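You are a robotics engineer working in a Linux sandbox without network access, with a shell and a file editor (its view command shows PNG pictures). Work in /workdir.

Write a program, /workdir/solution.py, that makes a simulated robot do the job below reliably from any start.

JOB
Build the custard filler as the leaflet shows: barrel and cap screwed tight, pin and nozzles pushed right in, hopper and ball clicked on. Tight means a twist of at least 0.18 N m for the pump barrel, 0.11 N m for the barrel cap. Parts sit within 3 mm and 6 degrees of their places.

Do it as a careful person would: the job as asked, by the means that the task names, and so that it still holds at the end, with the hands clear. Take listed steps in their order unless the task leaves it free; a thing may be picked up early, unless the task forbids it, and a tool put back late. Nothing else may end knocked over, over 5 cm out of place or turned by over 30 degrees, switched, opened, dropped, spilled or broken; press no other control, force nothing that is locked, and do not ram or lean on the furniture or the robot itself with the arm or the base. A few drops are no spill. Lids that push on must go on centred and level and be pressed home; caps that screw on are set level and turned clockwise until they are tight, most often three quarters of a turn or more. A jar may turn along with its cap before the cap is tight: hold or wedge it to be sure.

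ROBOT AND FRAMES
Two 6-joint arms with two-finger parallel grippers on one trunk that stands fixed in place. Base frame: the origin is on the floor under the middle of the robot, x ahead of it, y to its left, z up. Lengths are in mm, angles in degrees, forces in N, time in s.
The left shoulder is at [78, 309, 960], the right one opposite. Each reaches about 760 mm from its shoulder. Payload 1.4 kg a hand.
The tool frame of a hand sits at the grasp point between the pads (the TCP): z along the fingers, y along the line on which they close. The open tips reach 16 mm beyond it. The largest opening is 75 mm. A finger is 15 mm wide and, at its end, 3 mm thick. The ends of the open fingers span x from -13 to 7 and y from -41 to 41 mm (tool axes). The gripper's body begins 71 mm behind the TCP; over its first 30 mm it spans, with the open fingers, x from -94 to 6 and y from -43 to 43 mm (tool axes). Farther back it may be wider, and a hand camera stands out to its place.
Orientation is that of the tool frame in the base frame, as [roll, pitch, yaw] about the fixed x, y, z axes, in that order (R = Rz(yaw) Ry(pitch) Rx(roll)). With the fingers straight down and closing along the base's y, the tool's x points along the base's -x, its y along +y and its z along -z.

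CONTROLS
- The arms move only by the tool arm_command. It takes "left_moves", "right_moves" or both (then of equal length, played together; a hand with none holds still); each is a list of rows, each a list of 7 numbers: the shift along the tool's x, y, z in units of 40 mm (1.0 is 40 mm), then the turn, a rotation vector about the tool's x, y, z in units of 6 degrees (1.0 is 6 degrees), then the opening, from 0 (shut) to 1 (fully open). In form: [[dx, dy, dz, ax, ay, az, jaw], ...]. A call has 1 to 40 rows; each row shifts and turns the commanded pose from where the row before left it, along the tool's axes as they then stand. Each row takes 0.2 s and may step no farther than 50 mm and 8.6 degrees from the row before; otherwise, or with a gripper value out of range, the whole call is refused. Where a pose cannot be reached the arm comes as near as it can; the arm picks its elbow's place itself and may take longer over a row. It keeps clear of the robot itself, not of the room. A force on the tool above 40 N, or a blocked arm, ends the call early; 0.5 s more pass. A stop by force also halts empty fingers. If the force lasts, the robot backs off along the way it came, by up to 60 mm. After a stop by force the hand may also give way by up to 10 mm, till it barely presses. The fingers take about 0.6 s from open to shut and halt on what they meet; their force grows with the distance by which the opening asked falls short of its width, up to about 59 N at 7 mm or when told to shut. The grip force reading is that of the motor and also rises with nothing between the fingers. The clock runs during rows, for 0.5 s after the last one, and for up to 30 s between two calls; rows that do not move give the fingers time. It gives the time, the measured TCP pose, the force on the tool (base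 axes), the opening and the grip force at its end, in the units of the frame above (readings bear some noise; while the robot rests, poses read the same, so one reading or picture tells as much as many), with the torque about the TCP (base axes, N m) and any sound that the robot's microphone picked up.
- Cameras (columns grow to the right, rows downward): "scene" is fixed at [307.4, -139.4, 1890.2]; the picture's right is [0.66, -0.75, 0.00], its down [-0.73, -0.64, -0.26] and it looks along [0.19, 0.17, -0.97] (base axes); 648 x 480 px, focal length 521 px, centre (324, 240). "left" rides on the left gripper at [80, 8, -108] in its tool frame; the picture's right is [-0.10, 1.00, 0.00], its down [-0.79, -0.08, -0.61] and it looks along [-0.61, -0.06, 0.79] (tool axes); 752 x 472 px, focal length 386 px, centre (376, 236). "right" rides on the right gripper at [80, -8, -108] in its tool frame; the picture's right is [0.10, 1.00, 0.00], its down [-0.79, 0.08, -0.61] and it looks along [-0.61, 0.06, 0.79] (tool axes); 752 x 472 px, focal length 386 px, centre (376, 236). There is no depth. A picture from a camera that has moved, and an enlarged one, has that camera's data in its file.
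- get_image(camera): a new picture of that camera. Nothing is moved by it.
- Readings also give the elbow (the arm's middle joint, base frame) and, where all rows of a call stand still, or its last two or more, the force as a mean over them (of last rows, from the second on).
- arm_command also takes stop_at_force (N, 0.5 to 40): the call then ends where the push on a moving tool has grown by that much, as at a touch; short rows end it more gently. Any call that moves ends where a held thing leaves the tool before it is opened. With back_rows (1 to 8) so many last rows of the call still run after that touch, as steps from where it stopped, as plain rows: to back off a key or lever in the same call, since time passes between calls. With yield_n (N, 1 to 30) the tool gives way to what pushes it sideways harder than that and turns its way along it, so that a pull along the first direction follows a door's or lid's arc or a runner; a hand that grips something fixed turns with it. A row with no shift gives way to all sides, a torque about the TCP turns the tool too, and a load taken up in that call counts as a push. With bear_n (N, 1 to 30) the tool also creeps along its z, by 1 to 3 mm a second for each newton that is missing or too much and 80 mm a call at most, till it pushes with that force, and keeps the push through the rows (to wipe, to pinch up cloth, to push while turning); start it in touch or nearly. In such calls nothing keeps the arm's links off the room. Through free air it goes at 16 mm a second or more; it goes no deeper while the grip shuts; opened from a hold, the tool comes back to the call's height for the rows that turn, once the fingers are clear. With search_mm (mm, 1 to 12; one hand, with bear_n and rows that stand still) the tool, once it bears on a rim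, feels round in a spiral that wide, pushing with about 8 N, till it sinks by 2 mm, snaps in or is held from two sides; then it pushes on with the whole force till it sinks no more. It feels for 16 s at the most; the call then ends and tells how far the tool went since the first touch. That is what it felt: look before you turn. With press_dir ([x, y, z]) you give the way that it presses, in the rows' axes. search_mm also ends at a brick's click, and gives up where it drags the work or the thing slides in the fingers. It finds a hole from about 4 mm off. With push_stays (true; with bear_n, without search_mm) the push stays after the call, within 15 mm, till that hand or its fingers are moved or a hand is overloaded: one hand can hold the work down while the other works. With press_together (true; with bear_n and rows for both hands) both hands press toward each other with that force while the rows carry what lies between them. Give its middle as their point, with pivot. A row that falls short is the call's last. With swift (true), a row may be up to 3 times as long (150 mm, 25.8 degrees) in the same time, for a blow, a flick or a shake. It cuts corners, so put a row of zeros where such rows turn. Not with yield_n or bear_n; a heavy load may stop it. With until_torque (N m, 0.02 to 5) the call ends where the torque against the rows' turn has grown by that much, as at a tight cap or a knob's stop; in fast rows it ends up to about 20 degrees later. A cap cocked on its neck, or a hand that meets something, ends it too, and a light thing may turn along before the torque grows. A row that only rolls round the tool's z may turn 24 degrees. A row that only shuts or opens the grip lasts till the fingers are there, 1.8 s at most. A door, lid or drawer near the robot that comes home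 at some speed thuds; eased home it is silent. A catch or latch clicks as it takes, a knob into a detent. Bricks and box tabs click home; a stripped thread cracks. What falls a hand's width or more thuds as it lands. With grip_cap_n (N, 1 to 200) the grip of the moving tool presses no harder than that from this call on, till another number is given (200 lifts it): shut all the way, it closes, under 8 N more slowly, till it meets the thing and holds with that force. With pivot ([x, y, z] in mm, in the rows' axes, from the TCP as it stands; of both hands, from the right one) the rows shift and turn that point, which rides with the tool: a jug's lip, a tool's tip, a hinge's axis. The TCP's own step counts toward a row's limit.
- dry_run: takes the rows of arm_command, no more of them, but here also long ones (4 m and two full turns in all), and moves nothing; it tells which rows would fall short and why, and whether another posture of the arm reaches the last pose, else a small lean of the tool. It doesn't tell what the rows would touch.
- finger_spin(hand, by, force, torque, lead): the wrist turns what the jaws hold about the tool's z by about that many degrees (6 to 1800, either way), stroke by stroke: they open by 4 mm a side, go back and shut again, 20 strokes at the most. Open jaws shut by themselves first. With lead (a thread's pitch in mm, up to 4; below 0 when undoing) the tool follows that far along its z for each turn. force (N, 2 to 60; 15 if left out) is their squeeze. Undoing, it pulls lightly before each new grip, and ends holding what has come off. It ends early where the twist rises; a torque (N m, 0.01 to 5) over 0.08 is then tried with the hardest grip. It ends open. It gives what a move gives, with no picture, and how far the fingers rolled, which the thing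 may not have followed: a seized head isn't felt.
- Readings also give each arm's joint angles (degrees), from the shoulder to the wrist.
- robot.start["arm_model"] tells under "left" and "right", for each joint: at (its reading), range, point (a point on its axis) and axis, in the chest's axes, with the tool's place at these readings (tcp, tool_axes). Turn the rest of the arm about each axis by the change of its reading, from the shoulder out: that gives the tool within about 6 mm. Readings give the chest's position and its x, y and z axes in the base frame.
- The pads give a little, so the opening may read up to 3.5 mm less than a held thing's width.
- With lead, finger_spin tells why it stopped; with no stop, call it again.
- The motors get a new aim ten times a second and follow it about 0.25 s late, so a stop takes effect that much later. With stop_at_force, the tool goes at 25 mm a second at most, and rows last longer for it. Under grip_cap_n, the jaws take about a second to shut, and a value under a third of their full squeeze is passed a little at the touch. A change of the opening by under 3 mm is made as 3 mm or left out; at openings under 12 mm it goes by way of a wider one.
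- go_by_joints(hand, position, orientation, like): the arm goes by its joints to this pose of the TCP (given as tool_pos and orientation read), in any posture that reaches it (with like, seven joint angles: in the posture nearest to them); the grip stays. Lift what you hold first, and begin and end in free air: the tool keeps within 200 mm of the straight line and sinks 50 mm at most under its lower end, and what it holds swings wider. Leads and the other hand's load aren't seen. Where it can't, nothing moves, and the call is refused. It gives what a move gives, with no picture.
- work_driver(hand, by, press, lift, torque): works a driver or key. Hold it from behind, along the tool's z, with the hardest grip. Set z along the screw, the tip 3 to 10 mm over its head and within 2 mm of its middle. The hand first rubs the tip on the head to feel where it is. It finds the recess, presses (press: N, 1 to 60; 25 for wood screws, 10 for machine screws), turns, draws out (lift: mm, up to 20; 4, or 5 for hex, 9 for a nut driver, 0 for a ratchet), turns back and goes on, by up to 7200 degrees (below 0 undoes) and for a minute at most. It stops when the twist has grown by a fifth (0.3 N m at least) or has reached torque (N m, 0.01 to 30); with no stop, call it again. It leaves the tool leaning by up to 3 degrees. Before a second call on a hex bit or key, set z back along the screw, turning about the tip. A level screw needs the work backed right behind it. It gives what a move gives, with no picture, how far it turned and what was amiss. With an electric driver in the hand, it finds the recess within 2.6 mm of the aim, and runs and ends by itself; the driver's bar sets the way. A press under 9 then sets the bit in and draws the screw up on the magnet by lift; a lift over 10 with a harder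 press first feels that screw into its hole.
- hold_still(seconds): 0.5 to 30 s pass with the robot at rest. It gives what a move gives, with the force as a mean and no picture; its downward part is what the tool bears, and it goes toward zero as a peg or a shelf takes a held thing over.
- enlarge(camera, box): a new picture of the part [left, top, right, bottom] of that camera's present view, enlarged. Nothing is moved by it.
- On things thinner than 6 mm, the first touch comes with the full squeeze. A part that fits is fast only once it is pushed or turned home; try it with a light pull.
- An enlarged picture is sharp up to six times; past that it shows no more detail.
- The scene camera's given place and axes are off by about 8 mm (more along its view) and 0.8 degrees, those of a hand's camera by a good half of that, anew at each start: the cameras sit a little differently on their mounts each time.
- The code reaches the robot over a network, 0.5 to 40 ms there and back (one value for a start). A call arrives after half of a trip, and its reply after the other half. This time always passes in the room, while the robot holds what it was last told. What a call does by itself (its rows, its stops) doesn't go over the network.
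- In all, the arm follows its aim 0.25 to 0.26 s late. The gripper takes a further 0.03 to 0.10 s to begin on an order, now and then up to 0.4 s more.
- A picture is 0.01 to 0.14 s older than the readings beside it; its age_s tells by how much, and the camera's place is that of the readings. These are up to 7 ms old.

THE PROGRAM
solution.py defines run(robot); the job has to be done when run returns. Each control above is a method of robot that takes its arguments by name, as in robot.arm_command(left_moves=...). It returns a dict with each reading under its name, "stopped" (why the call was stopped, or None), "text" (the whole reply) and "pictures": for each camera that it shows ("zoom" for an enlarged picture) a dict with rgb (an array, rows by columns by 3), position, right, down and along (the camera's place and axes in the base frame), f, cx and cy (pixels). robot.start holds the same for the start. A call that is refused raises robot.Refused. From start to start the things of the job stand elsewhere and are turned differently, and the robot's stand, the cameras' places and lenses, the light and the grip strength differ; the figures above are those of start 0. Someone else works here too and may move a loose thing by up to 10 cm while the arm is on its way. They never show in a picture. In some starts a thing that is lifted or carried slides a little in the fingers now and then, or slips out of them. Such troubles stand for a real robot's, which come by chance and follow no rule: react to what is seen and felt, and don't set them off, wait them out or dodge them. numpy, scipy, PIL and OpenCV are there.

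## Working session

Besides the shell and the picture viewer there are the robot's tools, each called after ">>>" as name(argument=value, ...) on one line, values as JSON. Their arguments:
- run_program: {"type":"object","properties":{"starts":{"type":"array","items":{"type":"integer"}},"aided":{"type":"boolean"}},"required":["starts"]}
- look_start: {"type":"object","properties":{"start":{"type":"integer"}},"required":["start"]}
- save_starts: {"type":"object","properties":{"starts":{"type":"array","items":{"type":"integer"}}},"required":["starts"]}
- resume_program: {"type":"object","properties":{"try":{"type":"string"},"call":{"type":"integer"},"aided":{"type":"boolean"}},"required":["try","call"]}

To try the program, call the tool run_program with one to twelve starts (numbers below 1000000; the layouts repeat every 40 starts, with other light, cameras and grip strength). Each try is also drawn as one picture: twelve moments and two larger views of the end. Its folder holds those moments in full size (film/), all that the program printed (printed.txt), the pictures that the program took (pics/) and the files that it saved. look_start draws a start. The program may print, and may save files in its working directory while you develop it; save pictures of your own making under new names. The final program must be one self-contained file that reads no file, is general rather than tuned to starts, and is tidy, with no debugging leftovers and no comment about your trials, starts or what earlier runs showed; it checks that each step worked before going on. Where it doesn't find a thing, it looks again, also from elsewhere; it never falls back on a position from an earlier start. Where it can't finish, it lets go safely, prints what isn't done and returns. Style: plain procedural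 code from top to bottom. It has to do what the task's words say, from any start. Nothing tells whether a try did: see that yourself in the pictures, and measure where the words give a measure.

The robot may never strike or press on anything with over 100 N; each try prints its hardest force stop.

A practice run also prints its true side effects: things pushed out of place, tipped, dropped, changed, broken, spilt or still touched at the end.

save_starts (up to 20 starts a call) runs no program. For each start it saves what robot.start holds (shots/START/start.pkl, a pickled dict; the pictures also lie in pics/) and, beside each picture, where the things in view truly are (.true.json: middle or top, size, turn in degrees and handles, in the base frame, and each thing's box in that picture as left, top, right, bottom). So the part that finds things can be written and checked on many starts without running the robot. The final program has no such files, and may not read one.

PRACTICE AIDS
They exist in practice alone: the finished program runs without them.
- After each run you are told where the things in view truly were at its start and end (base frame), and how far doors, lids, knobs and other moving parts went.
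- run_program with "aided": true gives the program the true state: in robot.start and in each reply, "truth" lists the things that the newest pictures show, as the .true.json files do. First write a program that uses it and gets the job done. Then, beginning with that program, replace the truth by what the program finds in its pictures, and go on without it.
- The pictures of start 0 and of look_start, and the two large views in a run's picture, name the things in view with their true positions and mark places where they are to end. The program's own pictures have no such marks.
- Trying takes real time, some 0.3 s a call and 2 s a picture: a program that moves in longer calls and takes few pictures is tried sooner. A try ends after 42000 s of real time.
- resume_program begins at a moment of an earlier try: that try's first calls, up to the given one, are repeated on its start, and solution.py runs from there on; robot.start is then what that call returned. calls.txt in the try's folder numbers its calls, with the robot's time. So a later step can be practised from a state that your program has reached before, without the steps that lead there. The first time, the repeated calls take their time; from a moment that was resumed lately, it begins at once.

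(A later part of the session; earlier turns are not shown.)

```bash
cd /workdir/dev; ls; wc -l src/*; cat src/a_geometry.py src/b_kit.py
```

```text
__pycache__
all3.pkl
ba.py
ba2.py
ba3.py
base.py
body0.pkl
body0.py
body1.pkl
build.py
cal24.pkl
calls.py
cams2.pkl
col.py
data.py
drift.py
dv.py
e.py
e1.py
ed.py
ex1.py
fallen.py
final.py
fine.py
fing.py
geo.py
go.py
kerr.py
kin0.py
layout.pkl
leaf.py
lg.sh
m1.py
main.py
mont.py
montf.py
ref.py
rows.py
show.py
sm.sh
springs.pkl
src
src_v10
src_v11
src_v12
src_v6
src_v7
src_v8
src_v9
st.py
stiff.py
t1.py
t10.py
t11.py
t12.py
t13.py
t14.py
t15.py
t16.py
t17.py
t18.py
t19.py
t2.py
t20.py
t21.py
t22.py
t23.py
t24.py
t25.py
t26.py
t27.py
t3.py
t4.py
t5.py
t6.py
t7.py
t8.py
t9.py
t_route.py
tp.py
tq.py
tr.py
ts.py
wrap.py
wt.py
zooms.sh
   225 src/a_geometry.py
    87 src/b_kit.py
   152 src/c_vision.py
   364 src/d_arm.py
   305 src/e_looking.py
   220 src/f_planning.py
   602 src/g_handling.py
   142 src/h_job.py
  2097 total
"""Builds the custard filler of the leaflet.

The hand cameras find each part by laying a model's edges on the picture. The same fit, with the part in the
fingers and its seat in one view, steers it in, and afterwards tells whether it is home.

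Lengths are in mm, angles in degrees, forces in N and torques in N m. Poses are 4 x 4 matrices. The body's frame
has its origin on the board under the post, x toward the pump, y away from the nozzles and z up.
"""
import heapq
import itertools

import cv2
import numpy as np
from scipy.optimize import least_squares
from scipy.spatial import ConvexHull
from scipy.spatial.transform import Rotation


class Trouble(Exception):
    """Something did not go as planned."""


# ---------------------------------------------------------------- poses

X, Y, Z = np.eye(3)


def pose(rotation, position):
    result = np.zeros(np.broadcast_shapes(np.shape(rotation)[:-2], np.shape(position)[:-1]) + (4, 4))
    result[..., :3, :3], result[..., :3, 3], result[..., 3, 3] = rotation, position, 1
    return result


def shift(position):
    return pose(np.eye(3), position)


def turn(axis, angle=1.0):
    """A turn about an axis through the origin; a list of angles gives a list of poses."""
    return pose(Rotation.from_rotvec(np.multiply.outer(angle, axis), degrees=True).as_matrix(), np.zeros(3))


def inverse(frame):
    back = np.swapaxes(frame[..., :3, :3], -1, -2)
    return pose(back, -(back @ frame[..., :3, 3:])[..., 0])


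def carried(frame, points):
    """The points of a frame, given in the frame that holds it."""
    return np.asarray(points, float) @ frame[:3, :3].T + frame[:3, 3]


def twist(numbers):
    """The pose of a shift and a rotation vector."""
    return shift(numbers[:3]) @ turn(numbers[3:6])


def untwist(frame):
    return np.concatenate([frame[..., :3, 3], Rotation.from_matrix(frame[..., :3, :3]).as_rotvec(degrees=True)], -1)


def pointing(heading, tilt):
    """The tool with its fingers tilted from straight down toward a heading, the camera behind them."""
    return turn(Z, heading) @ turn(Y, 180 - tilt)


def heading_of(vector):
    return np.degrees(np.arctan2(vector[1], vector[0]))


def length(vector):
    return np.linalg.norm(vector, axis=-1)


# ---------------------------------------------------------------- shapes: lists of convex or turned solids

def hull(corners, sharp=True):
    """A convex solid with flat faces. One that is not sharp shows only the edges that lie on its silhouette."""
    corners = np.array(corners, float)
    skin = ConvexHull(corners)
    joins = sorted((*sorted(np.delete(face, k)), i, j) for i, face in enumerate(skin.simplices)
                   for k, j in enumerate(skin.neighbors[i])
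                   if j > i and skin.equations[i, :3] @ skin.equations[j, :3] < (0.97 if sharp else 0.9999))
    edges, faces = corners[np.array(joins)[:, :2]], skin.equations[np.array(joins)[:, 2:]]
    return dict(frame=np.eye(4), planes=np.unique(skin.equations.round(5), axis=0), middle=corners.mean(0), opaque=True,
                radius=length(corners - corners.mean(0)).max(), **(dict(lines=edges) if sharp else dict(folds=(edges, faces))))


def box(x0, x1, y0, y1, z0, z1):
    return hull([[x, y, z] for x in (x0, x1) for y in (y0, y1) for z in (z0, z1)])


def rounded(x, y, z, radius):
    """Points round a level rectangle from -x to x and from -y to y, with rounded corners."""
    angles = np.radians([0, 30, 60, 90])
    corner = np.c_[x - radius * (1 - np.cos(angles)), y - radius * (1 - np.sin(angles)), z + 0 * angles]
    return np.vstack([corner, corner[::-1] * [-1, 1, 1], corner * [-1, -1, 1], corner[::-1] * [1, -1, 1]])


def lathe(profile, frame=np.eye(4), opaque=True):
    """A solid turned about z from (radius, height) corners; a third entry marks a corner that shows no edge."""
    profile = np.array([(*corner, 0)[:3] for corner in profile], float)
    section = np.vstack([profile[:, :2] + nudge for nudge in ([0, 0], [-0.01, 0], [0, 0.01])])
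    section[section[:, 0] <= 0, 0] = -50
    low, high = profile[:, 1].min(), profile[:, 1].max()
    return dict(frame=frame, profile=profile, section=ConvexHull(section).equations, middle=Z * (low + high) / 2,
                radius=np.hypot(profile[:, 0].max(), (high - low) / 2), opaque=opaque)


def tube(outer, inner, low, high, frame=np.eye(4), opaque=True):
    return lathe([(inner, low), (outer, low), (outer, high), (inner, high), (inner, low, 1)], frame, opaque)


def sphere(radius, height):
    """A sphere whose middle lies on z, with a flat foot at the origin."""
    angles = np.linspace(-np.arcsin(height / radius), np.pi / 2, 12)
    return dict(lathe([(radius * np.cos(a), height + radius * np.sin(a), 1) for a in angles]), sphere=(radius, height))


def hoop(radius, wire, height):
    """A level ring of round wire; wire is the wire's radius."""
    return dict(tube(radius + wire, radius - wire, height - wire, height + wire, opaque=False), hoop=(radius, wire, height))


def placed(shape, frame):
    return [{**solid, 'frame': frame @ solid['frame']} for solid in shape]


def distance(shape, points, far=60):
    """About how far the points lie outside a shape, up to far; below zero inside it."""
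    flat = points.reshape(-1, 3)
    result = np.full(len(flat), float(far))
    for solid in shape:
        offset = flat - carried(solid['frame'], solid['middle'])
        near = np.flatnonzero(np.einsum('ij,ij->i', offset, offset) < (solid['radius'] + far) ** 2)
        local = carried(np.linalg.inv(solid['frame']), flat[near])
        if 'planes' in solid:
            outside = local @ solid['planes'][:, :3].T + solid['planes'][:, 3]
        else:
            outside = np.c_[length(local[:, :2]), local[:, 2]] @ solid['section'][:, :2].T + solid['section'][:, 2]
        result[near] = np.minimum(result[near], outside.max(1))
    return result.reshape(points.shape[:-1])


def outline(shape, eye, spacing):
    """Points along the edges of a shape as seen from eye, and the directions of those edges.

    A solid with a weight gets that many times more points.
    """
    points, directions = [np.zeros((0, 3))], [np.zeros((0, 3))]
    for solid in shape:
        frame, lines = solid['frame'], list(solid.get('lines', []))
        local, circles, step = carried(np.linalg.inv(frame), eye), [], spacing / solid.get('weight', 1)
        if 'folds' in solid:
            edges, faces = solid['folds']
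            lines.extend(edges[np.prod(faces @ [*local, 1], 1) < 0])
        elif 'sphere' in solid:
            radius, height = solid['sphere']
            sight = local - height * Z
            frame = frame @ pose(Rotation.align_vectors([sight], [Z])[0].as_matrix(), height * Z)
            circles = [(radius * np.sqrt(1 - min(1, radius ** 2 / (sight @ sight))), radius ** 2 / length(sight))]
        elif 'hoop' in solid:
            radius, wire, height = solid['hoop']
            spin = turn(Z, np.linspace(0, 360, int(2 * np.pi * radius / step) + 4)[1:])
            middles, along = radius * spin[:, :3, 0] + height * Z, spin[:, :3, 1]
            across = np.cross(along, local - middles)
            points += [carried(frame, middles + side * across / length(across)[:, None]) for side in (wire, -wire)]
            directions += [along @ frame[:3, :3].T] * 2
        elif 'profile' in solid:
            circles = [(radius, height) for radius, height, smooth in solid['profile'] if radius > 0 and not smooth]
            for (r0, z0, _), (r1, z1, _) in zip(solid['profile'], solid['profile'][1:]):
                graze = (r0 + (r1 - r0) / (z1 - z0) * (local[2] - z0)) / length(local[:2]) if z1 > z0 + 0.3 else 1
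                if abs(graze) < 1:
                    for angle in np.arctan2(local[1], local[0]) + np.array([1, -1]) * np.arccos(graze):
                        lines.append([[r * np.cos(angle), r * np.sin(angle), z] for r, z in ((r0, z0), (r1, z1))])
        for radius, height in circles:
            angles = np.linspace(0, 2 * np.pi, int(2 * np.pi * radius / step) + 4)[1:]
            cos, sin = np.cos(angles), np.sin(angles)
            points.append(carried(frame, np.c_[radius * cos, radius * sin, height + 0 * cos]))
            directions.append(np.c_[-sin, cos, 0 * cos] @ frame[:3, :3].T)
        for line in lines:
            start, end = carried(frame, line)
            count = max(1, int(length(end - start) / step))
            points.append(start + np.outer((np.arange(count) + 0.5) / count, end - start))
            directions.append(np.tile((end - start) / length(end - start), (count, 1)))
    return np.vstack(points), np.vstack(directions)


def hidden(shape, points, eye, slack):
    """Which points a shape hides from eye, when it is shrunk by slack (or grown, if that is below zero)."""
    result = np.zeros(len(points), bool)
    span = length(eye - points)
    rays = (points - eye) / span[:, None]
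    for solid in shape:
        middle = carried(solid['frame'], solid['middle']) - eye
        near = np.flatnonzero(middle @ middle - (rays @ middle) ** 2 < (solid['radius'] + 3) ** 2)
        if not solid['opaque'] or not len(near):
            continue
        back = np.linalg.inv(solid['frame'])
        p = carried(back, points[near])
        v = carried(back, eye) - p
        with np.errstate(divide='ignore', invalid='ignore'):
            if 'planes' in solid:
                speed = v @ solid['planes'][:, :3].T
                t = -(p @ solid['planes'][:, :3].T + solid['planes'][:, 3] + slack) / speed
                result[near] |= np.where(speed < 0, t, 0).max(1).clip(0) < np.where(speed >= 0, t, 1).min(1).clip(None, 1)
                continue
            first = max(6 * slack, 0) / span[near]
            for (r0, z0, _), (r1, z1, _) in zip(solid['profile'], solid['profile'][1:]):
                if z0 == z1:
                    t = (z0 - p[:, 2]) / v[:, 2]
                    r = length(p[:, :2] + t[:, None] * v[:, :2])
                    result[near] |= (t > first) & (t < 1) & (r >= min(r0, r1)) & (r < max(r0, r1) - slack)
                    continue
                k = (r1 - r0) / (z1 - z0)
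                r = r0 + k * (p[:, 2] - z0) - slack * np.sign(z1 - z0) * np.hypot(1, k)
                a = v[:, 0] ** 2 + v[:, 1] ** 2 - (k * v[:, 2]) ** 2
                b = p[:, 0] * v[:, 0] + p[:, 1] * v[:, 1] - r * k * v[:, 2]
                root = np.sqrt(b * b - a * (p[:, 0] ** 2 + p[:, 1] ** 2 - r * r))
                for t in ((-b - root) / a, (-b + root) / a):
                    z = p[:, 2] + t * v[:, 2]
                    result[near] |= (t > first) & (t < 1) & (z > min(z0, z1)) & (z < max(z0, z1))
    return result


# ---------------------------------------------------------------- the kit

ALONG_Y = turn(X, -90)
INLET, PUMP = -80, 70
BODY = [
    box(-119.4, 124.4, -129.3, 39.2, 2.2, 11.6), box(-109.6, 103.9, -31, 31, 11.6, 61.5),
    *[lathe([(16.9, 61.5), (16.9, 79.5, 1), (15.6, 82), (11.9, 82), (11.9, 70, 1), (0, 70)], shift([x, 0, 0]))
      for x in (INLET, PUMP)],
    *[lathe([(0, -31), (8.9, -31, 1), (8.9, -56), (11.2, -56), (11.2, -31)], shift([x, 0, 43.6]) @ ALONG_Y)
      for x in (35, 85)],
    box(-11.8, 11.8, -15.7, 15.7, 61.5, 185.6), box(-15, -11.8, -15.7, 15.7, 170.6, 206),
    box(-11.8, 11.8, -15.7, -8.7, 185.6, 206), box(-11.8, 11.8, 8.7, 15.7, 185.6, 206),
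    lathe([(5, -15.7)], shift([0, 0, 194]) @ ALONG_Y),
    *[box(20, 100, y - 1.4, y + 1.4, 11.6, 16.6) for y in (-123.7, -60.5)],
    *[box(x - 1.5, x + 1.5, -121.2, -63, 11.6, 16.6) for x in (6.5, 113.5)]]

# Upright parts have their origin in the middle of their foot, the handle in its hole, and the pin and the nozzles
# in the shoulder that seats, with y along the way in. rest: the origin's height over the board. axis: what the part
# is round about. colour: the logarithms of red / green, blue / green and brightness, each against the board's wood.
KIT = {
    'hopper': dict(rest=0, axis=Z, colour=(-0.08, 0.08, 0.0), shape=[
        lathe([(0, 0), (21.9, 0), (21.9, 32, 1)]),
        lathe([(0, 32), (21.9, 32, 1), (52.4, 82.7, 1), (52.4, 108.8), (49, 108.8), (49, 83, 1), (0, 83)])]),
    'lid': dict(rest=0, axis=Z, colour=(-0.75, 0.25, 0.0), shape=[
        lathe([(0, 7), (54, 7), (54, 10.4), (0, 10.4)]), lathe([(0, 10.4), (50, 10.4, 1), (0, 12)]),
        lathe([(0, 11.6), (9.9, 11.6), (12, 27.9), (10.3, 30), (0, 30)])]),
    'tray': dict(rest=0, axis=None, colour=(-0.12, 0.22, -1.1), shape=[
        dict(hull(np.vstack([rounded(50 - k, 28.1 - k, z, 5.7 - k) for k, z in ((2.3, 0), (0, 2.3), (0, 15.8), (2.2, 18))]), False),
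             lines=np.roll(rounded(47.6, 26.3, 18, 3), 1, 0).reshape(4, 4, 3)[:, :2])]),
    'handle': dict(rest=16, axis=None, colour=(-0.11, 0.18, -0.2), shape=[
        box(-10.7, 127.8, -7.6, 7.6, -7.67, 7.67),
        dict(lathe([(3.9, 7.7), (3.9, 21.7, 1), (2.5, 24), (0, 24)], shift([118.2, 0, 0])), weight=3),
        *[dict(lathe([(5, y)], ALONG_Y), weight=3) for y in (-7.6, 7.6)]]),
    'cap': dict(rest=0, axis=Z, colour=(-0.11, 0.2, -0.9), shape=[
        lathe([(0, 0.2), (27.65, 0.2), (27.65, 18), (6.9, 18), (6.9, 12, 1), (0, 12)])]),
    'ball': dict(rest=0, axis=Z, colour=(0.8, 0.15, -0.9), shape=[sphere(16.5, 15)]),
    'ring': dict(rest=7, axis=Z, colour=(-0.6, -0.25, -0.5), shape=[
        lathe([(18, 0.4), (24, 0.4), (24, 7.35), (23.45, 8), (18.6, 8), (18, 7.35, 1), (18, 0.4, 1)])]),
    'collar': dict(rest=0, axis=Z, colour=(0.05, -0.75, -0.2), shape=[
        lathe([(6.65, 0.4), (13, 0.2), (13, 13.2), (12.45, 14), (7.6, 14), (6.65, 12.7), (6.65, 0.4, 1)])]),
    'cone': dict(rest=0, axis=Z, colour=(-0.38, 0.68, -0.8), shape=[
        lathe([(0, 0), (8.5, 0), (10, 2, 1), (10, 6), (0, 6)]), lathe([(5.95, 6), (5.95, 23, 1), (5.1, 25), (0, 25)])]),
    'pin': dict(rest=20, axis=Y, colour=(0.09, -0.58, -0.3), shape=[
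        lathe([(0, -16), (7.87, -16), (8.8, -14.85), (8.8, -0.2), (0, -0.2)], ALONG_Y),
        lathe([(3.98, 0), (3.98, 36.6), (1.5, 42), (0, 42)], ALONG_Y)]),
    'nozzle': dict(rest=20, axis=Y, colour=(-0.13, 0.2, 0.15), shape=[
        lathe([(0, -18.1), (5.9, -18.1), (9.8, -14), (9.8, 0), (0, 0)], ALONG_Y),
        lathe([(7, 0), (7, 22.5), (0, 22.5)], ALONG_Y),
        lathe([(0, -60.6), (2, -60.6), (3.05, -56.3), (3.05, -18.1)], ALONG_Y)]),
    'piston': dict(rest=0, axis=Z, colour=(-0.11, 0.2, 0.0), shape=[
        lathe([(0, 0.1), (16.5, 0.1), (16.5, 13.9), (0, 13.9)]),
        lathe([(6, 13.9), (6, 70.6, 1), (5.15, 73), (0, 73)])]),
    'spring': dict(rest=0, axis=Z, colour=(-0.1, 0.18, -0.1), shape=[
        hoop(14.35, 1.16, 1.6), hoop(14.35, 1.16, 28.4), lathe([(0, 2.4), (15.3, 2.4, 1), (15.3, 27.6, 1), (0, 27.6)], opaque=False)]),
    'barrel': dict(rest=0, axis=Z, colour=(-0.1, 0.15, -0.1), shape=[tube(22, 19.2, 0.2, 75, opaque=False)]),
}


def kind(name):
    return KIT[name.split()[0]]


def filling(shape, low, high, count):
    """Points spread evenly over where the distance from a shape lies between low and high."""
    edges = outline(shape, np.array([300.0, 200, 100]), 3)[0]
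    points = np.random.default_rng(0).uniform(edges.min(0) - max(high, 0), edges.max(0) + max(high, 0), (6000, 3))
    gap = distance(shape, points)
    return points[(gap > low) & (gap < high)][:count]


def grounded(part, at):
    """A pose of a part, raised or lowered until it just touches the level z = 0."""
    return shift(-carried(at, part['edges'])[:, 2].min() * Z) @ at


# The tilts about x in which a part may lie after a fall.
FALLS = dict(hopper=(70,), handle=(0, 90, -90), ring=(0,), collar=(90,), cone=(103,), pin=(-7,), nozzle=(0,),
             piston=(100,), spring=(90,), barrel=(90,))

for key, part in KIT.items():
    part['inside'], part['around'] = filling(part['shape'], -99, -0.5, 24), filling(part['shape'], 6, 12, 24)
    part['skin'], part['edges'] = filling(part['shape'], -2, 0, 60), outline(part['shape'], 500 * X, 1)[0]
    part['opaque'] = part['shape'][0]['opaque']
    part['middle'], part['foot'] = part['skin'].mean(0), grounded(part, np.eye(4))
    part['lies'] = [shift(part['rest'] * Z)] + [grounded(part, turn(X, tilt)) for tilt in FALLS.get(key, ())]
```

```bash
cd /workdir/dev; cat src/g_handling.py
```

```text
# ---------------------------------------------------------------- taking parts up

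def locate(name, pictures):
    """Measures a loose part in close pictures. Tells whether it still stands about where it was thought to."""
    part, others, guess, best = kind(name), things([name]), world['loose'][name], (None, 0)
    for wide, slope in ((5, 2 if part['axis'] is Y else 0.4), (8, 7)):
        spread = [wide, wide, wide * len(pictures) / 2, slope, slope, wide / 2 * (part['axis'] is not Z or guess[2, 2] < 0.9)]
        result = fit(pictures, part['shape'], guess, shift(carried(guess, part['middle'])), spread, others)
        best = result if result[1] > best[1] + 0.03 else best
        if best[1] > 0.45:
            break
    if best[1] < (0.45 if part['opaque'] else 0.37):
        find_again(name, carried(guess, part['middle']))
        return False
    at, best = best[0], (best[0], 0)
    for roll in (0, 180, 90, 270) if name == 'handle' else ():
        for end in (at @ turn(X, roll), at @ turn(X, roll) @ shift([117.3, 0, 0]) @ turn(Z, 180)):
            best = max(best, (end, peg_shows(pictures, end)), key=lambda result: result[1])
        if best[1] > 0.4:
            break
    world['loose'][name] = best[0]
    change = untwist(inverse(guess) @ best[0])
    return length(change[:3]) < 15 and length(change[3:]) < 20


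def grasp(hand, name, at, tool, squeeze):
    """Shuts the fingers on a part, which should be at a pose for which the tool was to be at another."""
    arm, part = arms[hand], kind(name)
    log('pick miss', untwist(inverse(tool) @ tool_of(hand)).round(1))  #dev
    shut_jaw(hand, squeeze)
    log('gap', arm['gap'], 'for', part['width'], untwist(inverse(tool) @ tool_of(hand)).round(1))  #dev
    arm.update(held=name, grip=inverse(tool_of(hand)) @ at, pinched=carried(inverse(tool_of(hand)) @ tool, FINGERTIP),
               lean=np.eye(4))
    move_in_grip(hand, shift(-arm['pinched'][1] * Y))
    return holding(hand)


def move_in_grip(hand, motion):
    """Takes note of a motion of the held part, given in the tool's frame."""
    arms[hand].update(grip=motion @ arms[hand]['grip'], pinched=carried(motion, arms[hand]['pinched']))


def holding(hand):
    """Whether the fingers stand as far apart as the part in them is wide."""
    width = kind(arms[hand]['held'])['width']
    return max(width - 4.5, 0.25 * width) < arms[hand]['gap'] < width + 3


def pick(name):
    """Takes a part up. Gives the hand, and a free place where it is to be set down or None if it can go to its seat."""
    part = kind(name)
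    if name not in world['loose']:
        raise Trouble('the %s is not to be found' % name)
    for tries in range(7):
        hand, hold, world['loose'][name], change, place = plan(name, world['body'] @ shift(SEATS[name]))
        open_jaw(hand, part['width'] + 18)
        travel(hand, shift(52 * Z) @ world['loose'][name] @ hold)
        pictures = [snap(hand)]
        if not locate(name, pictures):
            continue
        settle(hand, shift(22 * Z) @ world['loose'][name] @ hold)
        # It takes both pictures to tell how far off a see-through part is.
        if not locate(name, [snap(hand)] + ([] if part['opaque'] else pictures)):
            continue
        descend(hand, world['loose'][name] @ hold)
        if grasp(hand, name, world['loose'][name], world['loose'][name] @ hold, part['squeeze']):
            low = tool_of(hand)
            glide(hand, shift(25 * Z) @ low)
            if see_held(hand, [snap(hand, held_points(hand))], things([name])):
                miss = carried(inverse(arms[hand]['grip']), FINGERTIP) - carried(hold, FINGERTIP)
                log('pinch', name, miss.round(1))  #dev
                if tries > 1 or place is not None or length(miss) < 6 and (miss[2] > -1.8 or not name.startswith('ring')):
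                    arms[hand]['grip'] = arms[hand]['grip'] @ change
                    del world['loose'][name]
                    return hand, place
            if holding(hand):
                descend(hand, low)
        open_jaw(hand, part['width'] + 18)
        glide(hand, shift(35 * Z) @ tool_of(hand))
    raise Trouble('the %s cannot be taken up' % name)


def held_pose(hand):
    return tool_of(hand) @ arms[hand]['grip']


def held_points(hand):
    skin = carried(tool_of(hand), load_of(hand))
    return np.vstack([skin + 12, skin - 12])


def see_held(hand, pictures, blockers):
    """Measures how the part sits in the fingers. Tells whether it is there."""
    arm, shape = arms[hand], kind(arms[hand]['held'])['shape']
    pinch = tool_of(hand) @ shift([-2, 0, 10])
    move_in_grip(hand, shift(-arm['pinched'][1] * Y))  # what is pinched stays midway between the fingers
    best = fit(pictures, shape, held_pose(hand), pinch, [0] * 6, blockers)
    for margin, spread in ((0.015, [1, 0.5, 1, 0.7, 2, 0.7]), (0.04, [4, 0.6, 4, 2, 7, 2]), (0.06, [7, 1, 7, 4, 16, 4])):
        result = fit(pictures, shape, held_pose(hand), pinch, spread, blockers)
        best = result if result[1] > best[1] + margin else best
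        if best[1] > 0.52:
            break
    if best[1] > 0.38:
        move_in_grip(hand, inverse(tool_of(hand)) @ best[0] @ inverse(arm['grip']))
    return best[1] > (0.38 if kind(arm['held'])['opaque'] else 0.3) and holding(hand)


def let_go(hand, way=-Z):
    """Opens the fingers and draws them back against a direction."""
    open_jaw(hand, max(kind(arms[hand]['held'])['width'] + 10, 30 * arms[hand]['held'].startswith('ring')))
    glide(hand, shift(-30 * way) @ tool_of(hand), 50)


def set_down(hand, place):
    """Sets the held part down on the board."""
    arm, tool = arms[hand], place @ inverse(arms[hand]['grip'])
    travel(hand, shift(30 * Z) @ tool)
    glide(hand, shift(-4 * Z) @ tool, 35)
    world['loose'][arm['held']] = held_pose(hand)
    let_go(hand)


def put_aside(hand):
    """Sets the held part down on a free place that the hand reaches well, as upright as the grip allows."""
    arm, part = arms[hand], kind(arms[hand]['held'])
    places = (free_places(arm['held'], yaws=(0,))[:, None] @ turn(Z, np.arange(0, 360, 20))).reshape(-1, 4, 4)
    for lean in turn(arm['grip'][1, :3], np.array([0, 15, -15, 30, -30, 60, -60, 90, -90])):
        grip = arm['grip'] @ inverse(grounded(part, lean)) @ part['foot']
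        eases = ease(hand, shift(np.outer([0, 30], Z)) @ (places @ inverse(grip))[:, None], part['width'] + 10, things())
        if eases.max(initial=0) > 0:
            worths = np.where(eases > 0, eases - length(places[:, :3, 3] - held_pose(hand)[:3, 3]) / 600, -9)
            arm['grip'] = grip
            return set_down(hand, places[worths.argmax()])
    raise Trouble('there is no room to set the %s down' % arm['held'])


# ---------------------------------------------------------------- putting parts in

def assembly(without=None):
    """The shape of the parts that are fitted."""
    return [solid for name, seat in world['fitted'].items() if name != without
            for solid in placed(kind(name)['shape'], world['body'] @ seat)]


def seat_of(name):
    """A part's seat in the body's frame, shifted with the part that it goes into or onto."""
    part, mouth = kind(name), SEATS[name] - kind(name)['entry'] * kind(name)['way']
    moved = world['fitted'][part['mate']] @ inverse(shift(SEATS[part['mate']])) if part['mate'] else np.eye(4)
    return moved @ shift(SEATS[name]) if name == 'ball' else shift(SEATS[name] + carried(moved, mouth) - mouth)


def way_of(name):
    return (world['body'] @ seat_of(name))[:3, :3] @ kind(name)['way']


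def look(hand, name, wide=1.5):
    """Measures the body, the mate and the held part from close by a part's seat. Gives an enlarged picture."""
    part, arm = kind(name), arms[hand]
    mouth = world['body'] @ shift(SEATS[name] - part['entry'] * part['way'])
    held = placed(part['shape'], held_pose(hand)) if arm['held'] else []
    points = corners(mouth[:3, 3], 35)
    pictures = [snap(hand), snap(hand, np.vstack([points, held_points(hand)]) if held else points)]
    best = None, 0
    for spread in (wide, 6, 12):
        at, _ = fit(pictures[:1], BODY, world['body'], mouth, [spread] * 3 + [spread / 6] * 3, held + assembly())
        result = fit(pictures, BODY, at, mouth, [1, 1, 1, 0.25, 0.25, 0.25], held + assembly())
        best = result if result[1] > best[1] + 0.03 else best
        if best[1] > 0.48:
            break
    if best[1] < 0.4:
        world['body_lost'] = True
        raise Trouble('the body is not to be seen from the seat of the %s' % name)
    world['body'] = best[0]
    body, mate = placed(BODY, world['body']), part['mate']
    if mate and held:
        at = world['body'] @ world['fitted'][mate]
        slack = (at, [0.7, 0.7, 0.7, 1, 5, 0.5]) if mate == 'handle' else (mouth, [1.2, 1.2, 0.5, 0.8, 0.8, 0.4])
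        at, quality = fit(pictures, kind(mate)['shape'], at, *slack, held + body + assembly(mate))
        if quality > 0.4:
            world['fitted'][mate] = inverse(world['body']) @ at
    if held and not see_held(hand, pictures[1:], body + assembly(name)):
        raise Trouble('the %s has left the fingers' % name)
    log('look', name, misfit(hand, name).round(1) if held else '', (seat_of(name)[:3, 3] - SEATS[name]).round(1) if mate else '', verr(name, inverse(world['body']) @ held_pose(hand)) if held else '')  #dev
    return pictures[1]


def come_near(hand, name, tool):
    """Goes to a pose near a part's seat, given in the body's frame, after a look from farther off."""
    for back in (45, 20, 0):
        off = shift(back * (backward(world['body'] @ tool) + 0.5 * Z)) @ world['body'] @ tool
        joints = joints_for(hand, off)
        if min(room_in_joints(joints) - 3, joints[2] - 36, clearance(hand, [joints], arms[hand]['gap'], things(), load_of(hand))[0] - 8) > 0:
            break
    travel(hand, off)
    look(hand, name, 5)
    travel(hand, world['body'] @ tool)


def misfit(hand, name):
    """The shift and turn of the held part from its seat."""
    return untwist(inverse(world['body'] @ seat_of(name)) @ held_pose(hand))


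def short_of(hand, name):
    """How far the held part, or the corner that it leads with, still has to go along its way."""
    return (arms[hand]['lean'][:3, 3] - misfit(hand, name)[:3]) @ kind(name)['way']


def inside(name, at, lead=0):
    """Whether a part at a pose is past the mouth of its seat. A corner that it leads with may be farther in."""
    part, error = kind(name), untwist(inverse(world['body'] @ seat_of(name)) @ at)[:3]
    return (lead - error @ part['way'] < max(part['entry'] - part['bite'], part['drop'] + 1.5)
            and length(np.cross(error, part['way'])) < part['play'])


def entered(hand, name):
    return inside(name, held_pose(hand), arms[hand]['lean'][:3, 3] @ kind(name)['way'])


def tool_before(hand, name, back, aside=0):
    """The tool's pose when the held part is that far from its seat. Once well in, it heads for the plain seat."""
    arm, part = arms[hand], kind(name)
    seat = seat_of(name) if back > max(part['entry'] - 20, 4) else shift(SEATS[name])
    return world['body'] @ seat @ shift(aside - back * part['way']) @ arm['lean'] @ inverse(arm['grip'])


def sideways(hand, name):
    """The direction across a part's way in which the camera judges distances worst, and the one square to it."""
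    across = np.cross(held_pose(hand)[:3, 3] - eye_of(hand)[:3, 3], way_of(name))
    return np.cross(way_of(name), across) / length(across), across / length(across)


def rock(hand, name, force):
    """Pushes the held part lightly along its way and moves it round, so that it slips in."""
    angles, sizes = np.arange(20) * np.pi / 3, np.r_[np.linspace(0.7, 1.7, 15), 1.3, 0.9, 0.5, 0, 0]
    round_and_round = np.c_[np.sin(angles), 0.7 * np.sin(angles - np.minimum(angles, np.pi / 2))] * sizes[:, None]
    push(hand, tool_before(hand, name, short_of(hand, name)), held_pose(hand)[:3, 3],
         force * way_of(name) + round_and_round @ sideways(hand, name))
    log('rock', misfit(hand, name).round(1))  #dev


def leaning(hand, name):
    """How the held part leans at the mouth of its seat, the way that it is then drawn, and where it is set straight.

    A ring leads with the side away from the fingers, and ends with the inner finger on top of the boss. The tray leads
    with a corner by the fingers. The handle keeps off the stop behind its fork.
    """
    arm, part = arms[hand], kind(name)
    pinch = carried(inverse(arm['grip']), arm['pinched']) * [1, 1, 0]
    if name.startswith('ring'):
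        draw = pinch / length(pinch)
        return shift(-1.5 * draw) @ turn(np.cross(draw, Z), part['lean']), draw, (part['entry'] - 8.5, -3 * draw)
    if name == 'tray':
        draw = np.sqrt(0.5) * np.array([np.sign(pinch[0]), -1, 0])
        return shift(6.7 * Z - 3.5 * draw) @ turn(np.cross(Z, draw), part['lean']), 1.2 * draw, (-2, 2 * draw)
    draw, off = Z if part['way'] is Y else -Y, 3 * X * (name == 'handle')
    return shift(off) @ turn(np.cross(draw, part['way']), part['lean']), draw, (part['entry'] - 10, 4 * draw + off)


def enter(hand, name):
    """Steers the held part by sight into the mouth of its seat. Where it sticks, it tries again a little aside.

    A part with little play leans, so that one edge dips in first, and is drawn against that side of the mouth.
    """
    arm, part, upright = arms[hand], kind(name), kind(name)['way'][2] != 0
    for aside in part['step'] * np.array([0, 0, 1, -1, 0, 2, -2, 0]):
        joints = joints_for(hand, tool_before(hand, name, part['entry']))
        if min(room_in_joints(joints), clearance(hand, [joints], arm['gap'], things(), touch=True)[0] + 4) < 0:
            break
        arm['lean'], draw, straight = leaning(hand, name)
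        offset = shift(aside * sideways(hand, name)[0])
        for _ in range(4):
            settle(hand, offset @ tool_before(hand, name, part['entry'] + 10), way_of(name))
            look(hand, name)
            error = untwist(inverse(offset @ tool_before(hand, name, short_of(hand, name)) @ arm['grip']) @ held_pose(hand))
            if length(error[:3]) < (3 if upright else 2) and length(error[3:]) < 2 and short_of(hand, name) > part['entry'] + 6:
                break
        if upright:
            trim(hand, arm['grip'][:3, 3], (offset @ tool_before(hand, name, part['entry']) @ arm['grip'])[:3, 3])
            depth = part['entry'] - max(7, part['bite'] + 3)
            lower = (depth - short_of(hand, name)) / levers(hand, held_pose(hand)[:3, 3])[0][1, 2]
            lead = (arm['lag'][0] + arm['lag'][1]) / 2 + lower * np.array([[0.3], [0.6], [0.8], [1], [1]])
            play(hand, resting(hand) + lead * np.eye(6)[1])
        else:
            glide(hand, offset @ tool_before(hand, name, part['entry'] - 8), 14)
        log('dip', aside, misfit(hand, name).round(1))  #dev
        if part['lean']:
            glide(hand, tool_before(hand, name, part['entry'] - 6, 8 * draw), 14)
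            log('wipe', misfit(hand, name).round(1))  #dev
< truncated lines 290-298 >
...ton'])
            return
        glide(hand, shift((short_of(hand, name) - part['entry'] - 16) * way_of(name)) @ tool_of(hand), 40)
    raise Trouble('the %s does not go into its seat' % name)


def feed(hand, name):
    """Moves the held part on along its way, a little at a time, until it is at its depth or sticks."""
    part = kind(name)
    for _ in range(8):
        if short_of(hand, name) < part['drop'] + 1.5:
            return
        back = max(short_of(hand, name) - 14, part['drop'] - 1)
        glide(hand, tool_before(hand, name, back), 35)
        log('feed', round(back, 1), misfit(hand, name).round(1), arms[hand]['force'])  #dev
        if short_of(hand, name) > back + 4:
            rock(hand, name, 3.5)
            if short_of(hand, name) > back + 4:
                return


def hold_body(hand, name):
    """Bears down on the body with one hand, while the other stays with the part that it is about to push."""
    arms[OTHER[hand]]['stays'] = arm_shape(OTHER[hand])
    spots = [(x, -112, 12) for x in (-100, -70, -40, -15)]  # only the plate's front keeps the pin's high push from tipping it
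    spots += [(60, -112, 12)] if name == 'pin' else [(x, -60, 12) for x, _, _ in spots] + [(0, 0, 206)]
    tool = world['body'] @ plan_touch(hand, spots, [abs(x - SEATS[name][0]) / 400 for x, _, _ in spots])
    open_jaw(hand, 0)
    travel(hand, shift(30 * Z) @ tool)
    glide(hand, shift(-6 * Z) @ tool, 35)
    push(hand, tool_of(hand), carried(tool_of(hand), FINGER_CORNER), np.outer(np.linspace(2, 30, 10), -Z))
    log('holding', untwist(inverse(tool) @ tool_of(hand)).round(1), arms[hand]['force'])  #dev


def release_body(hand):
    relax(hand)
    glide(hand, shift(30 * Z) @ tool_of(hand))
    travel(hand, HOME)
    arms[OTHER[hand]]['stays'] = []


def press(hand, name, depth=0, advance=0):
    """Pushes the held part on, harder and harder, until it snaps in or, as a plain push fit, has come within depth
    of its seat and then gone on by less than advance."""
    arm, snaps, force, left = arms[hand], world['snaps'], 12 if name == 'ball' else 4, 99
    for _ in range(12):
        if kind(name)['fit'] == 'push':
            rock(hand, name, force)
        else:
            push(hand, tool_before(hand, name, short_of(hand, name)), held_pose(hand)[:3, 3],
                 np.outer(force - np.array([3, 2, 1, 0, 0, 0]), way_of(name)))
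        if world['snaps'] > snaps:
            world['clicked'].add(name)
            return relax(hand)
        look(hand, name)
        left, last = short_of(hand, name), left
        aim, tool = links(hand, [arm['aim'], arm['read']])[-1][:, :3, 3]
        log('PUSH', round(force), misfit(hand, name).round(1), arms[hand]['force'], length(aim - tool).round()); truth(name)  #dev
        if kind(name)['fit'] == 'push' and left < depth and last - left < advance:
            return relax(hand)
        if not arm['aim_known']:
            break
        force = min(force + 4, force * STRAIN / length(aim - tool), 36)
    raise Trouble('the %s does not go home' % name)


def centre(hand, name, tolerance):
    """Moves the held part by sight until it is within a tolerance, along each of the body's axes, of its seat."""
    lead = np.zeros(3)
    for _ in range(6):
        look(hand, name)
        error = SEATS[name] - carried(inverse(world['body']), held_pose(hand)[:3, 3])
        log('centre', error.round(1))  #dev
        if np.all(np.abs(error) < tolerance):
            return
        lead = 0.7 * lead + error * (np.abs(error) > tolerance) * 0.8
        glide(hand, shift(world['body'][:3, :3] @ (error + lead)) @ tool_of(hand), 25)


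def see_seated(hand, name):
    """Measures where a part that has been let go sits: at its seat, on the way in or cocked. Gives that pose in the
    body's frame, or None."""
    part, close, best = kind(name), look(hand, name, 2), (None, 0)
    blockers, along = placed(BODY, world['body']) + assembly(name), np.abs(part['way'])
    guesses = [(part['drop'] * bool(part['tight']) / 2, np.eye(4), [*(1.5 + 1.5 * along), 2, 2, 1])]
    for axis in (0 * X, X, -X, Y, -Y):
        guesses.append((part['entry'] / 2, turn(axis, 17), [*(3 + part['entry'] / 3 * along), 7, 7, 3]))
    for k, (back, cocked, spread) in enumerate(guesses):
        guess = world['body'] @ seat_of(name) @ shift(-back * part['way']) @ cocked
        result = fit([close], part['shape'], guess, guess @ shift(part['middle']), spread, blockers)
        best = result if result[1] > best[1] + 0.06 else best
        if best[1] > (0.6 if k > 1 else 0.5):
            break
    log('SEATED', name, round(best[1], 2), best[1] and untwist(inverse(world['body'] @ shift(SEATS[name])) @ best[0]).round(1), best[1] and verr(name, inverse(world['body']) @ best[0]))  #dev
    return inverse(world['body']) @ best[0] if best[1] > 0.38 else None


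def reach_down(hand, name, tools, merits, gap):
    """Comes down with open fingers to the best of some poses at a part's seat. Gives that pose."""
    eases = ease(hand, shift(np.outer([0, 40], Z)) @ world['body'] @ tools[:, None], gap, things([name]))
    if eases.max() <= 0:
        raise Trouble('there is no room for the hand at the %s' % name)
    tool = tools[np.argmax(np.where(eases > 0, eases + 5 * eases.clip(0, 0.4) + merits, -99))]
    open_jaw(hand, gap)
    come_near(hand, name, shift(42 * Z) @ tool)
    settle(hand, world['body'] @ shift(30 * Z) @ tool)
    look(hand, name)
    descend(hand, world['body'] @ tool)
    return world['body'] @ tool


def push_ring(hand, name, high):
    """Pushes a ring that hangs cocked on its boss down, with a finger on each side and both toward its high side."""
    ways = np.array([pointing(heading, tilt) for heading in range(0, 360, 10) for tilt in (6, 18, 30, 42)])
    across = np.cross(ways[:, :3, 1], Z)
    spots = SEATS[name] + Z + 7 * np.clip(2 * across @ high, -1, 1)[:, None] * across
    tool = reach_down(hand, name, shift(spots) @ ways @ shift(-FINGER_CORNER), 2 * np.abs(ways[:, :3, 1] @ high) - ways[:, 2, 2], 39)
    glide(hand, shift(14 * world['body'][:3, :3] @ high - 8 * Z) @ tool_of(hand), 25)
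    log('ring push', high.round(1), pretty(inverse(world['body']) @ tool_of(hand)), carried(inverse(world['body'] @ shift(SEATS[name])) @ tool_of(hand), FINGER_CORNER).round(1))  #dev
    glide(hand, shift(35 * Z) @ tool)


def retake_ring(hand, name, high):
    """Takes a ring that is hooked on the top of its boss up again, by its high side."""
    part = kind(name)
    level = shift(SEATS[name] + (part['drop'] + 1) * Z - 2 * high)
    tools = (level @ part['turns'][:, None] @ part['grasps']).reshape(-1, 4, 4)
    tool = reach_down(hand, name, tools, ((tools @ [*FINGERTIP, 1])[:, :3] - level[:3, 3]) @ high / 4 - tools[:, 2, 2], 24)
    if grasp(hand, name, world['body'] @ level, tool, part['squeeze']):
        del world['fitted'][name]
    else:
        open_jaw(hand, 24)
    glide(hand, shift(20 * Z) @ tool)


def take_in_hole(hand, name):
    """Takes a pin or nozzle that sticks in its hole far back, so that the fingers will not meet the body."""
    part = kind(name)
    at = shift(SEATS[name] + (carried(inverse(world['body']), world['loose'][name][:3, 3]) - SEATS[name]) * Y)
    holds = np.array([grasp_at((0, -10.5, -9), 90, tilt, False) for tilt in range(10, part['steepest'] + 1, 4)])
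    tools = (at @ part['turns'][:, None] @ holds).reshape(-1, 4, 4)
    tool = reach_down(hand, name, tools, tools[:, 1, 2] - np.abs(tools[:, 2, 1]), part['width'] + 18)
    if not grasp(hand, name, world['body'] @ at, tool, part['squeeze']):
        open_jaw(hand, part['width'] + 18)
        raise Trouble('the %s cannot be taken in its hole' % name)
    del world['loose'][name]


def sits_well(name, at):
    """Whether a pose in the body's frame is as near to a part's seat as it need be for the work to go on."""
    part = kind(name)
    error = untwist(inverse(shift(SEATS[name])) @ at)
    lateral, back = length(np.cross(error[:3], part['way'])), -error[:3] @ part['way']
    slant = length(error[3:] if part['axis'] is None else np.cross(error[3:], part['axis']))
    most = {'handle': (3.3, 2.5, 4), 'tray': (4, 2.8, 2.2), 'spring': (7, 7, 12), 'piston': (5, 5, 9)}.get(name, (4, 2.8, 7) if part['fit'] == 'push' else (4, 3.5, 5))
    return np.all(np.array([lateral, abs(back) - 7 * bool(part['tight']), slant]) < most)


def inspect(hand, name, here):
    """How a part that has been let go sits, seen from here or from elsewhere: its pose in the body's frame, or None."""
    seen, seat = None, carried(world['body'], SEATS[name] + kind(name)['middle'])
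    for view in (None, (190, 30), (190, 20, 30), (190, 40, -30))[not here:]:
        tool = view and viewpoint(hand, seat, *view)
        if tool is not None:
            open_jaw(hand, 75)
            travel(hand, tool)
        elif view:
            continue
        at = see_seated(hand, name)
        if at is not None and (sits_well(name, at) or seen is not None and length(at[:3, 3] - seen[:3, 3]) < 2):
            return at
        seen = seen if at is None else at
    return seen


def check_seat(hand, name, here=True):
    """Makes sure that a part that has been let go sits in its seat. One that does not is counted as loose again."""
    at = inspect(hand, name, here)
    for pushes in range(8 * name.startswith('ring')):
        if at is None or sits_well(name, at) or length(at[:2, 3] - SEATS[name][:2]) > 10:
            break
        high = -at[:3, 2] * [1, 1, 0] / (length(at[:2, 2]) + 1e-6)
        if pushes >= 3 and at[2, 3] + 18 * length(at[:2, 2]) > SEATS[name][2] + 17.5:
            retake_ring(hand, name, high)
        else:
            push_ring(hand, name, high)
        if arms[hand]['held'] or pushes == 7:
            raise Trouble('the %s hangs on its boss' % name)
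        at = inspect(hand, name, True)
    if at is not None and sits_well(name, at):
        world['fitted'][name] = at
        return
    del world['fitted'][name]
    if at is None:
        find_again(name, carried(world['body'], SEATS[name]))
    else:
        world['loose'][name] = world['body'] @ at
    raise Trouble('the %s does not sit right' % name)


def bring(name):
    """Takes a part up, unless a hand has it already, and steers it into the mouth of its seat. Gives that hand."""
    hand = next((hand for hand in SIDE if arms[hand]['held'] == name), None)
    if hand is None and kind(name)['fit'] == 'push' and name in world['loose'] and inside(name, world['loose'][name]):
        hand = pushing_hand()
        take_in_hole(hand, name)
    while hand is None:
        hand, place = pick(name)
        if place is not None:
            hand = set_down(hand, place)
    if not entered(hand, name):
        come_near(hand, name, inverse(world['body']) @ tool_before(hand, name, kind(name)['entry'] + 20))
        enter(hand, name)
    save('entered ' + name)  #dev
    return hand


def push_home(hand, name):
    """Pushes the held pin or nozzle right in, while the other hand holds the body.

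    Fingers that hold it too far ahead for that take it anew when it is most of the way in.
    """
    ahead = carried(inverse(arms[hand]['grip']), FINGERTIP)[1] > -5.5
    if not ahead or short_of(hand, name) > 14:
        hold_body(OTHER[hand], name)
        press(hand, name, *((14, 99) if ahead else (3.5, 1)))
        release_body(OTHER[hand])
    if ahead:
        world['loose'][name] = held_pose(hand)
        let_go(hand, way_of(name))
        take_in_hole(hand, name)
        push_home(hand, name)


def put_in(name):
    """Puts a part into its seat and lets go of it."""
    hand, part = bring(name), kind(name)
    if part['fit'] == 'push':
        push_home(hand, name)
    else:
        feed(hand, name)
    if part['fit'] == 'loose' and short_of(hand, name) > part['drop'] + 6:
        raise Trouble('the %s sticks on its way in' % name)
    if part['fit'] == 'snap' and name not in world['clicked']:
        press(hand, name)
    world['fitted'][name] = shift(SEATS[name])
    if name in TOLERANCES:
        centre(hand, name, TOLERANCES[name])
    let_go(hand, way_of(name))
    if name != 'ball':
        check_seat(hand, name)


# ---------------------------------------------------------------- screwing

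def stroke(hand, name, holds, squeeze, readings):
    """Grips a fitted part at the first hold, turns it through the others and lets go. Gives the highest twist read."""
    arm, torque = arms[hand], 0
    at = world['body'] @ shift([*SEATS[name][:2], world['fitted'][name][2, 3]])
    glide(hand, at @ holds[0], 40)
    if not grasp(hand, name, at, at @ holds[0], squeeze):
        open_jaw(hand, kind(name)['width'] + 16)
        return 0
    for stretch in np.array_split(holds[1:], readings):
        reply, _ = follow(hand, joints_for(hand, shift(-3 * Z) @ at @ stretch))
        torque = max(torque, arm['torque'][2] + np.cross(tool_of(hand)[:3, 3] - at[:3, 3], arm['force'])[2] / 1000)
        log('stroke', round(squeeze), len(holds), 'twist %.2f' % torque, arm['gap'], untwist(inverse(at @ stretch[-1]) @ tool_of(hand)).round(1), arm['force'], arm['torque'])  #dev
        if reply['stopped']:
            break
    if not arm['aim_known']:
        set_aim(hand, arm['read'])
    open_jaw(hand, kind(name)['width'] + 16)
    follow(hand, joints_for(hand, at @ holds[::-1]))
    return torque


def screw(name):
    """Turns a part down its thread in long strokes with a grip that slips at the end, then tight in short firm ones."""
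    part, (hand, holds) = kind(name), plan_strokes(name)
    middle = holds[len(holds) // 2 - 2:][:5]
    open_jaw(hand, part['width'] + 16)
    come_near(hand, name, world['fitted'][name] @ shift(20 * Z) @ holds[len(holds) // 2])
    follow(hand, joints_for(hand, world['body'] @ world['fitted'][name] @ shift(5 * Z) @ holds[len(holds) // 2::-1]))
    turned, firm, torque, height, last, more = 0, 0, 0, part['drop'], np.inf, 0
    for _ in range(30):
        at = see_seated(hand, name)
        if at is not None:
            world['fitted'][name], height = at, at[2, 3] - SEATS[name][2]
        if firm >= 2:
            break
        stalled = height < 0.4 or height > last - 0.01 * len(holds)
        if torque > part['tight'] + 0.04 or stalled and (turned > 600 or height < 1.5):
            torque, last = stroke(hand, name, middle, 8 + 85 * part['tight'] + more, len(middle) - 1), np.inf
            firm = firm + 1 if torque > part['tight'] + 0.12 else 0
            more = min(more + 2.5 * (firm == 0 and torque > part['tight'] - 0.02), 40 * part['tight'])
        else:
            torque, last = stroke(hand, name, holds, 75 * part['tight'], 1), height
            turned, firm = turned + 6 * (len(holds) - 1), 0
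    glide(hand, shift(30 * Z) @ tool_of(hand))
    if firm < 2 or height > 2.5:
        if height > part['drop'] - 1:  # it has not caught its thread
            world['loose'][name] = world['body'] @ world['fitted'].pop(name)
        raise Trouble('the %s does not screw tight' % name)
```

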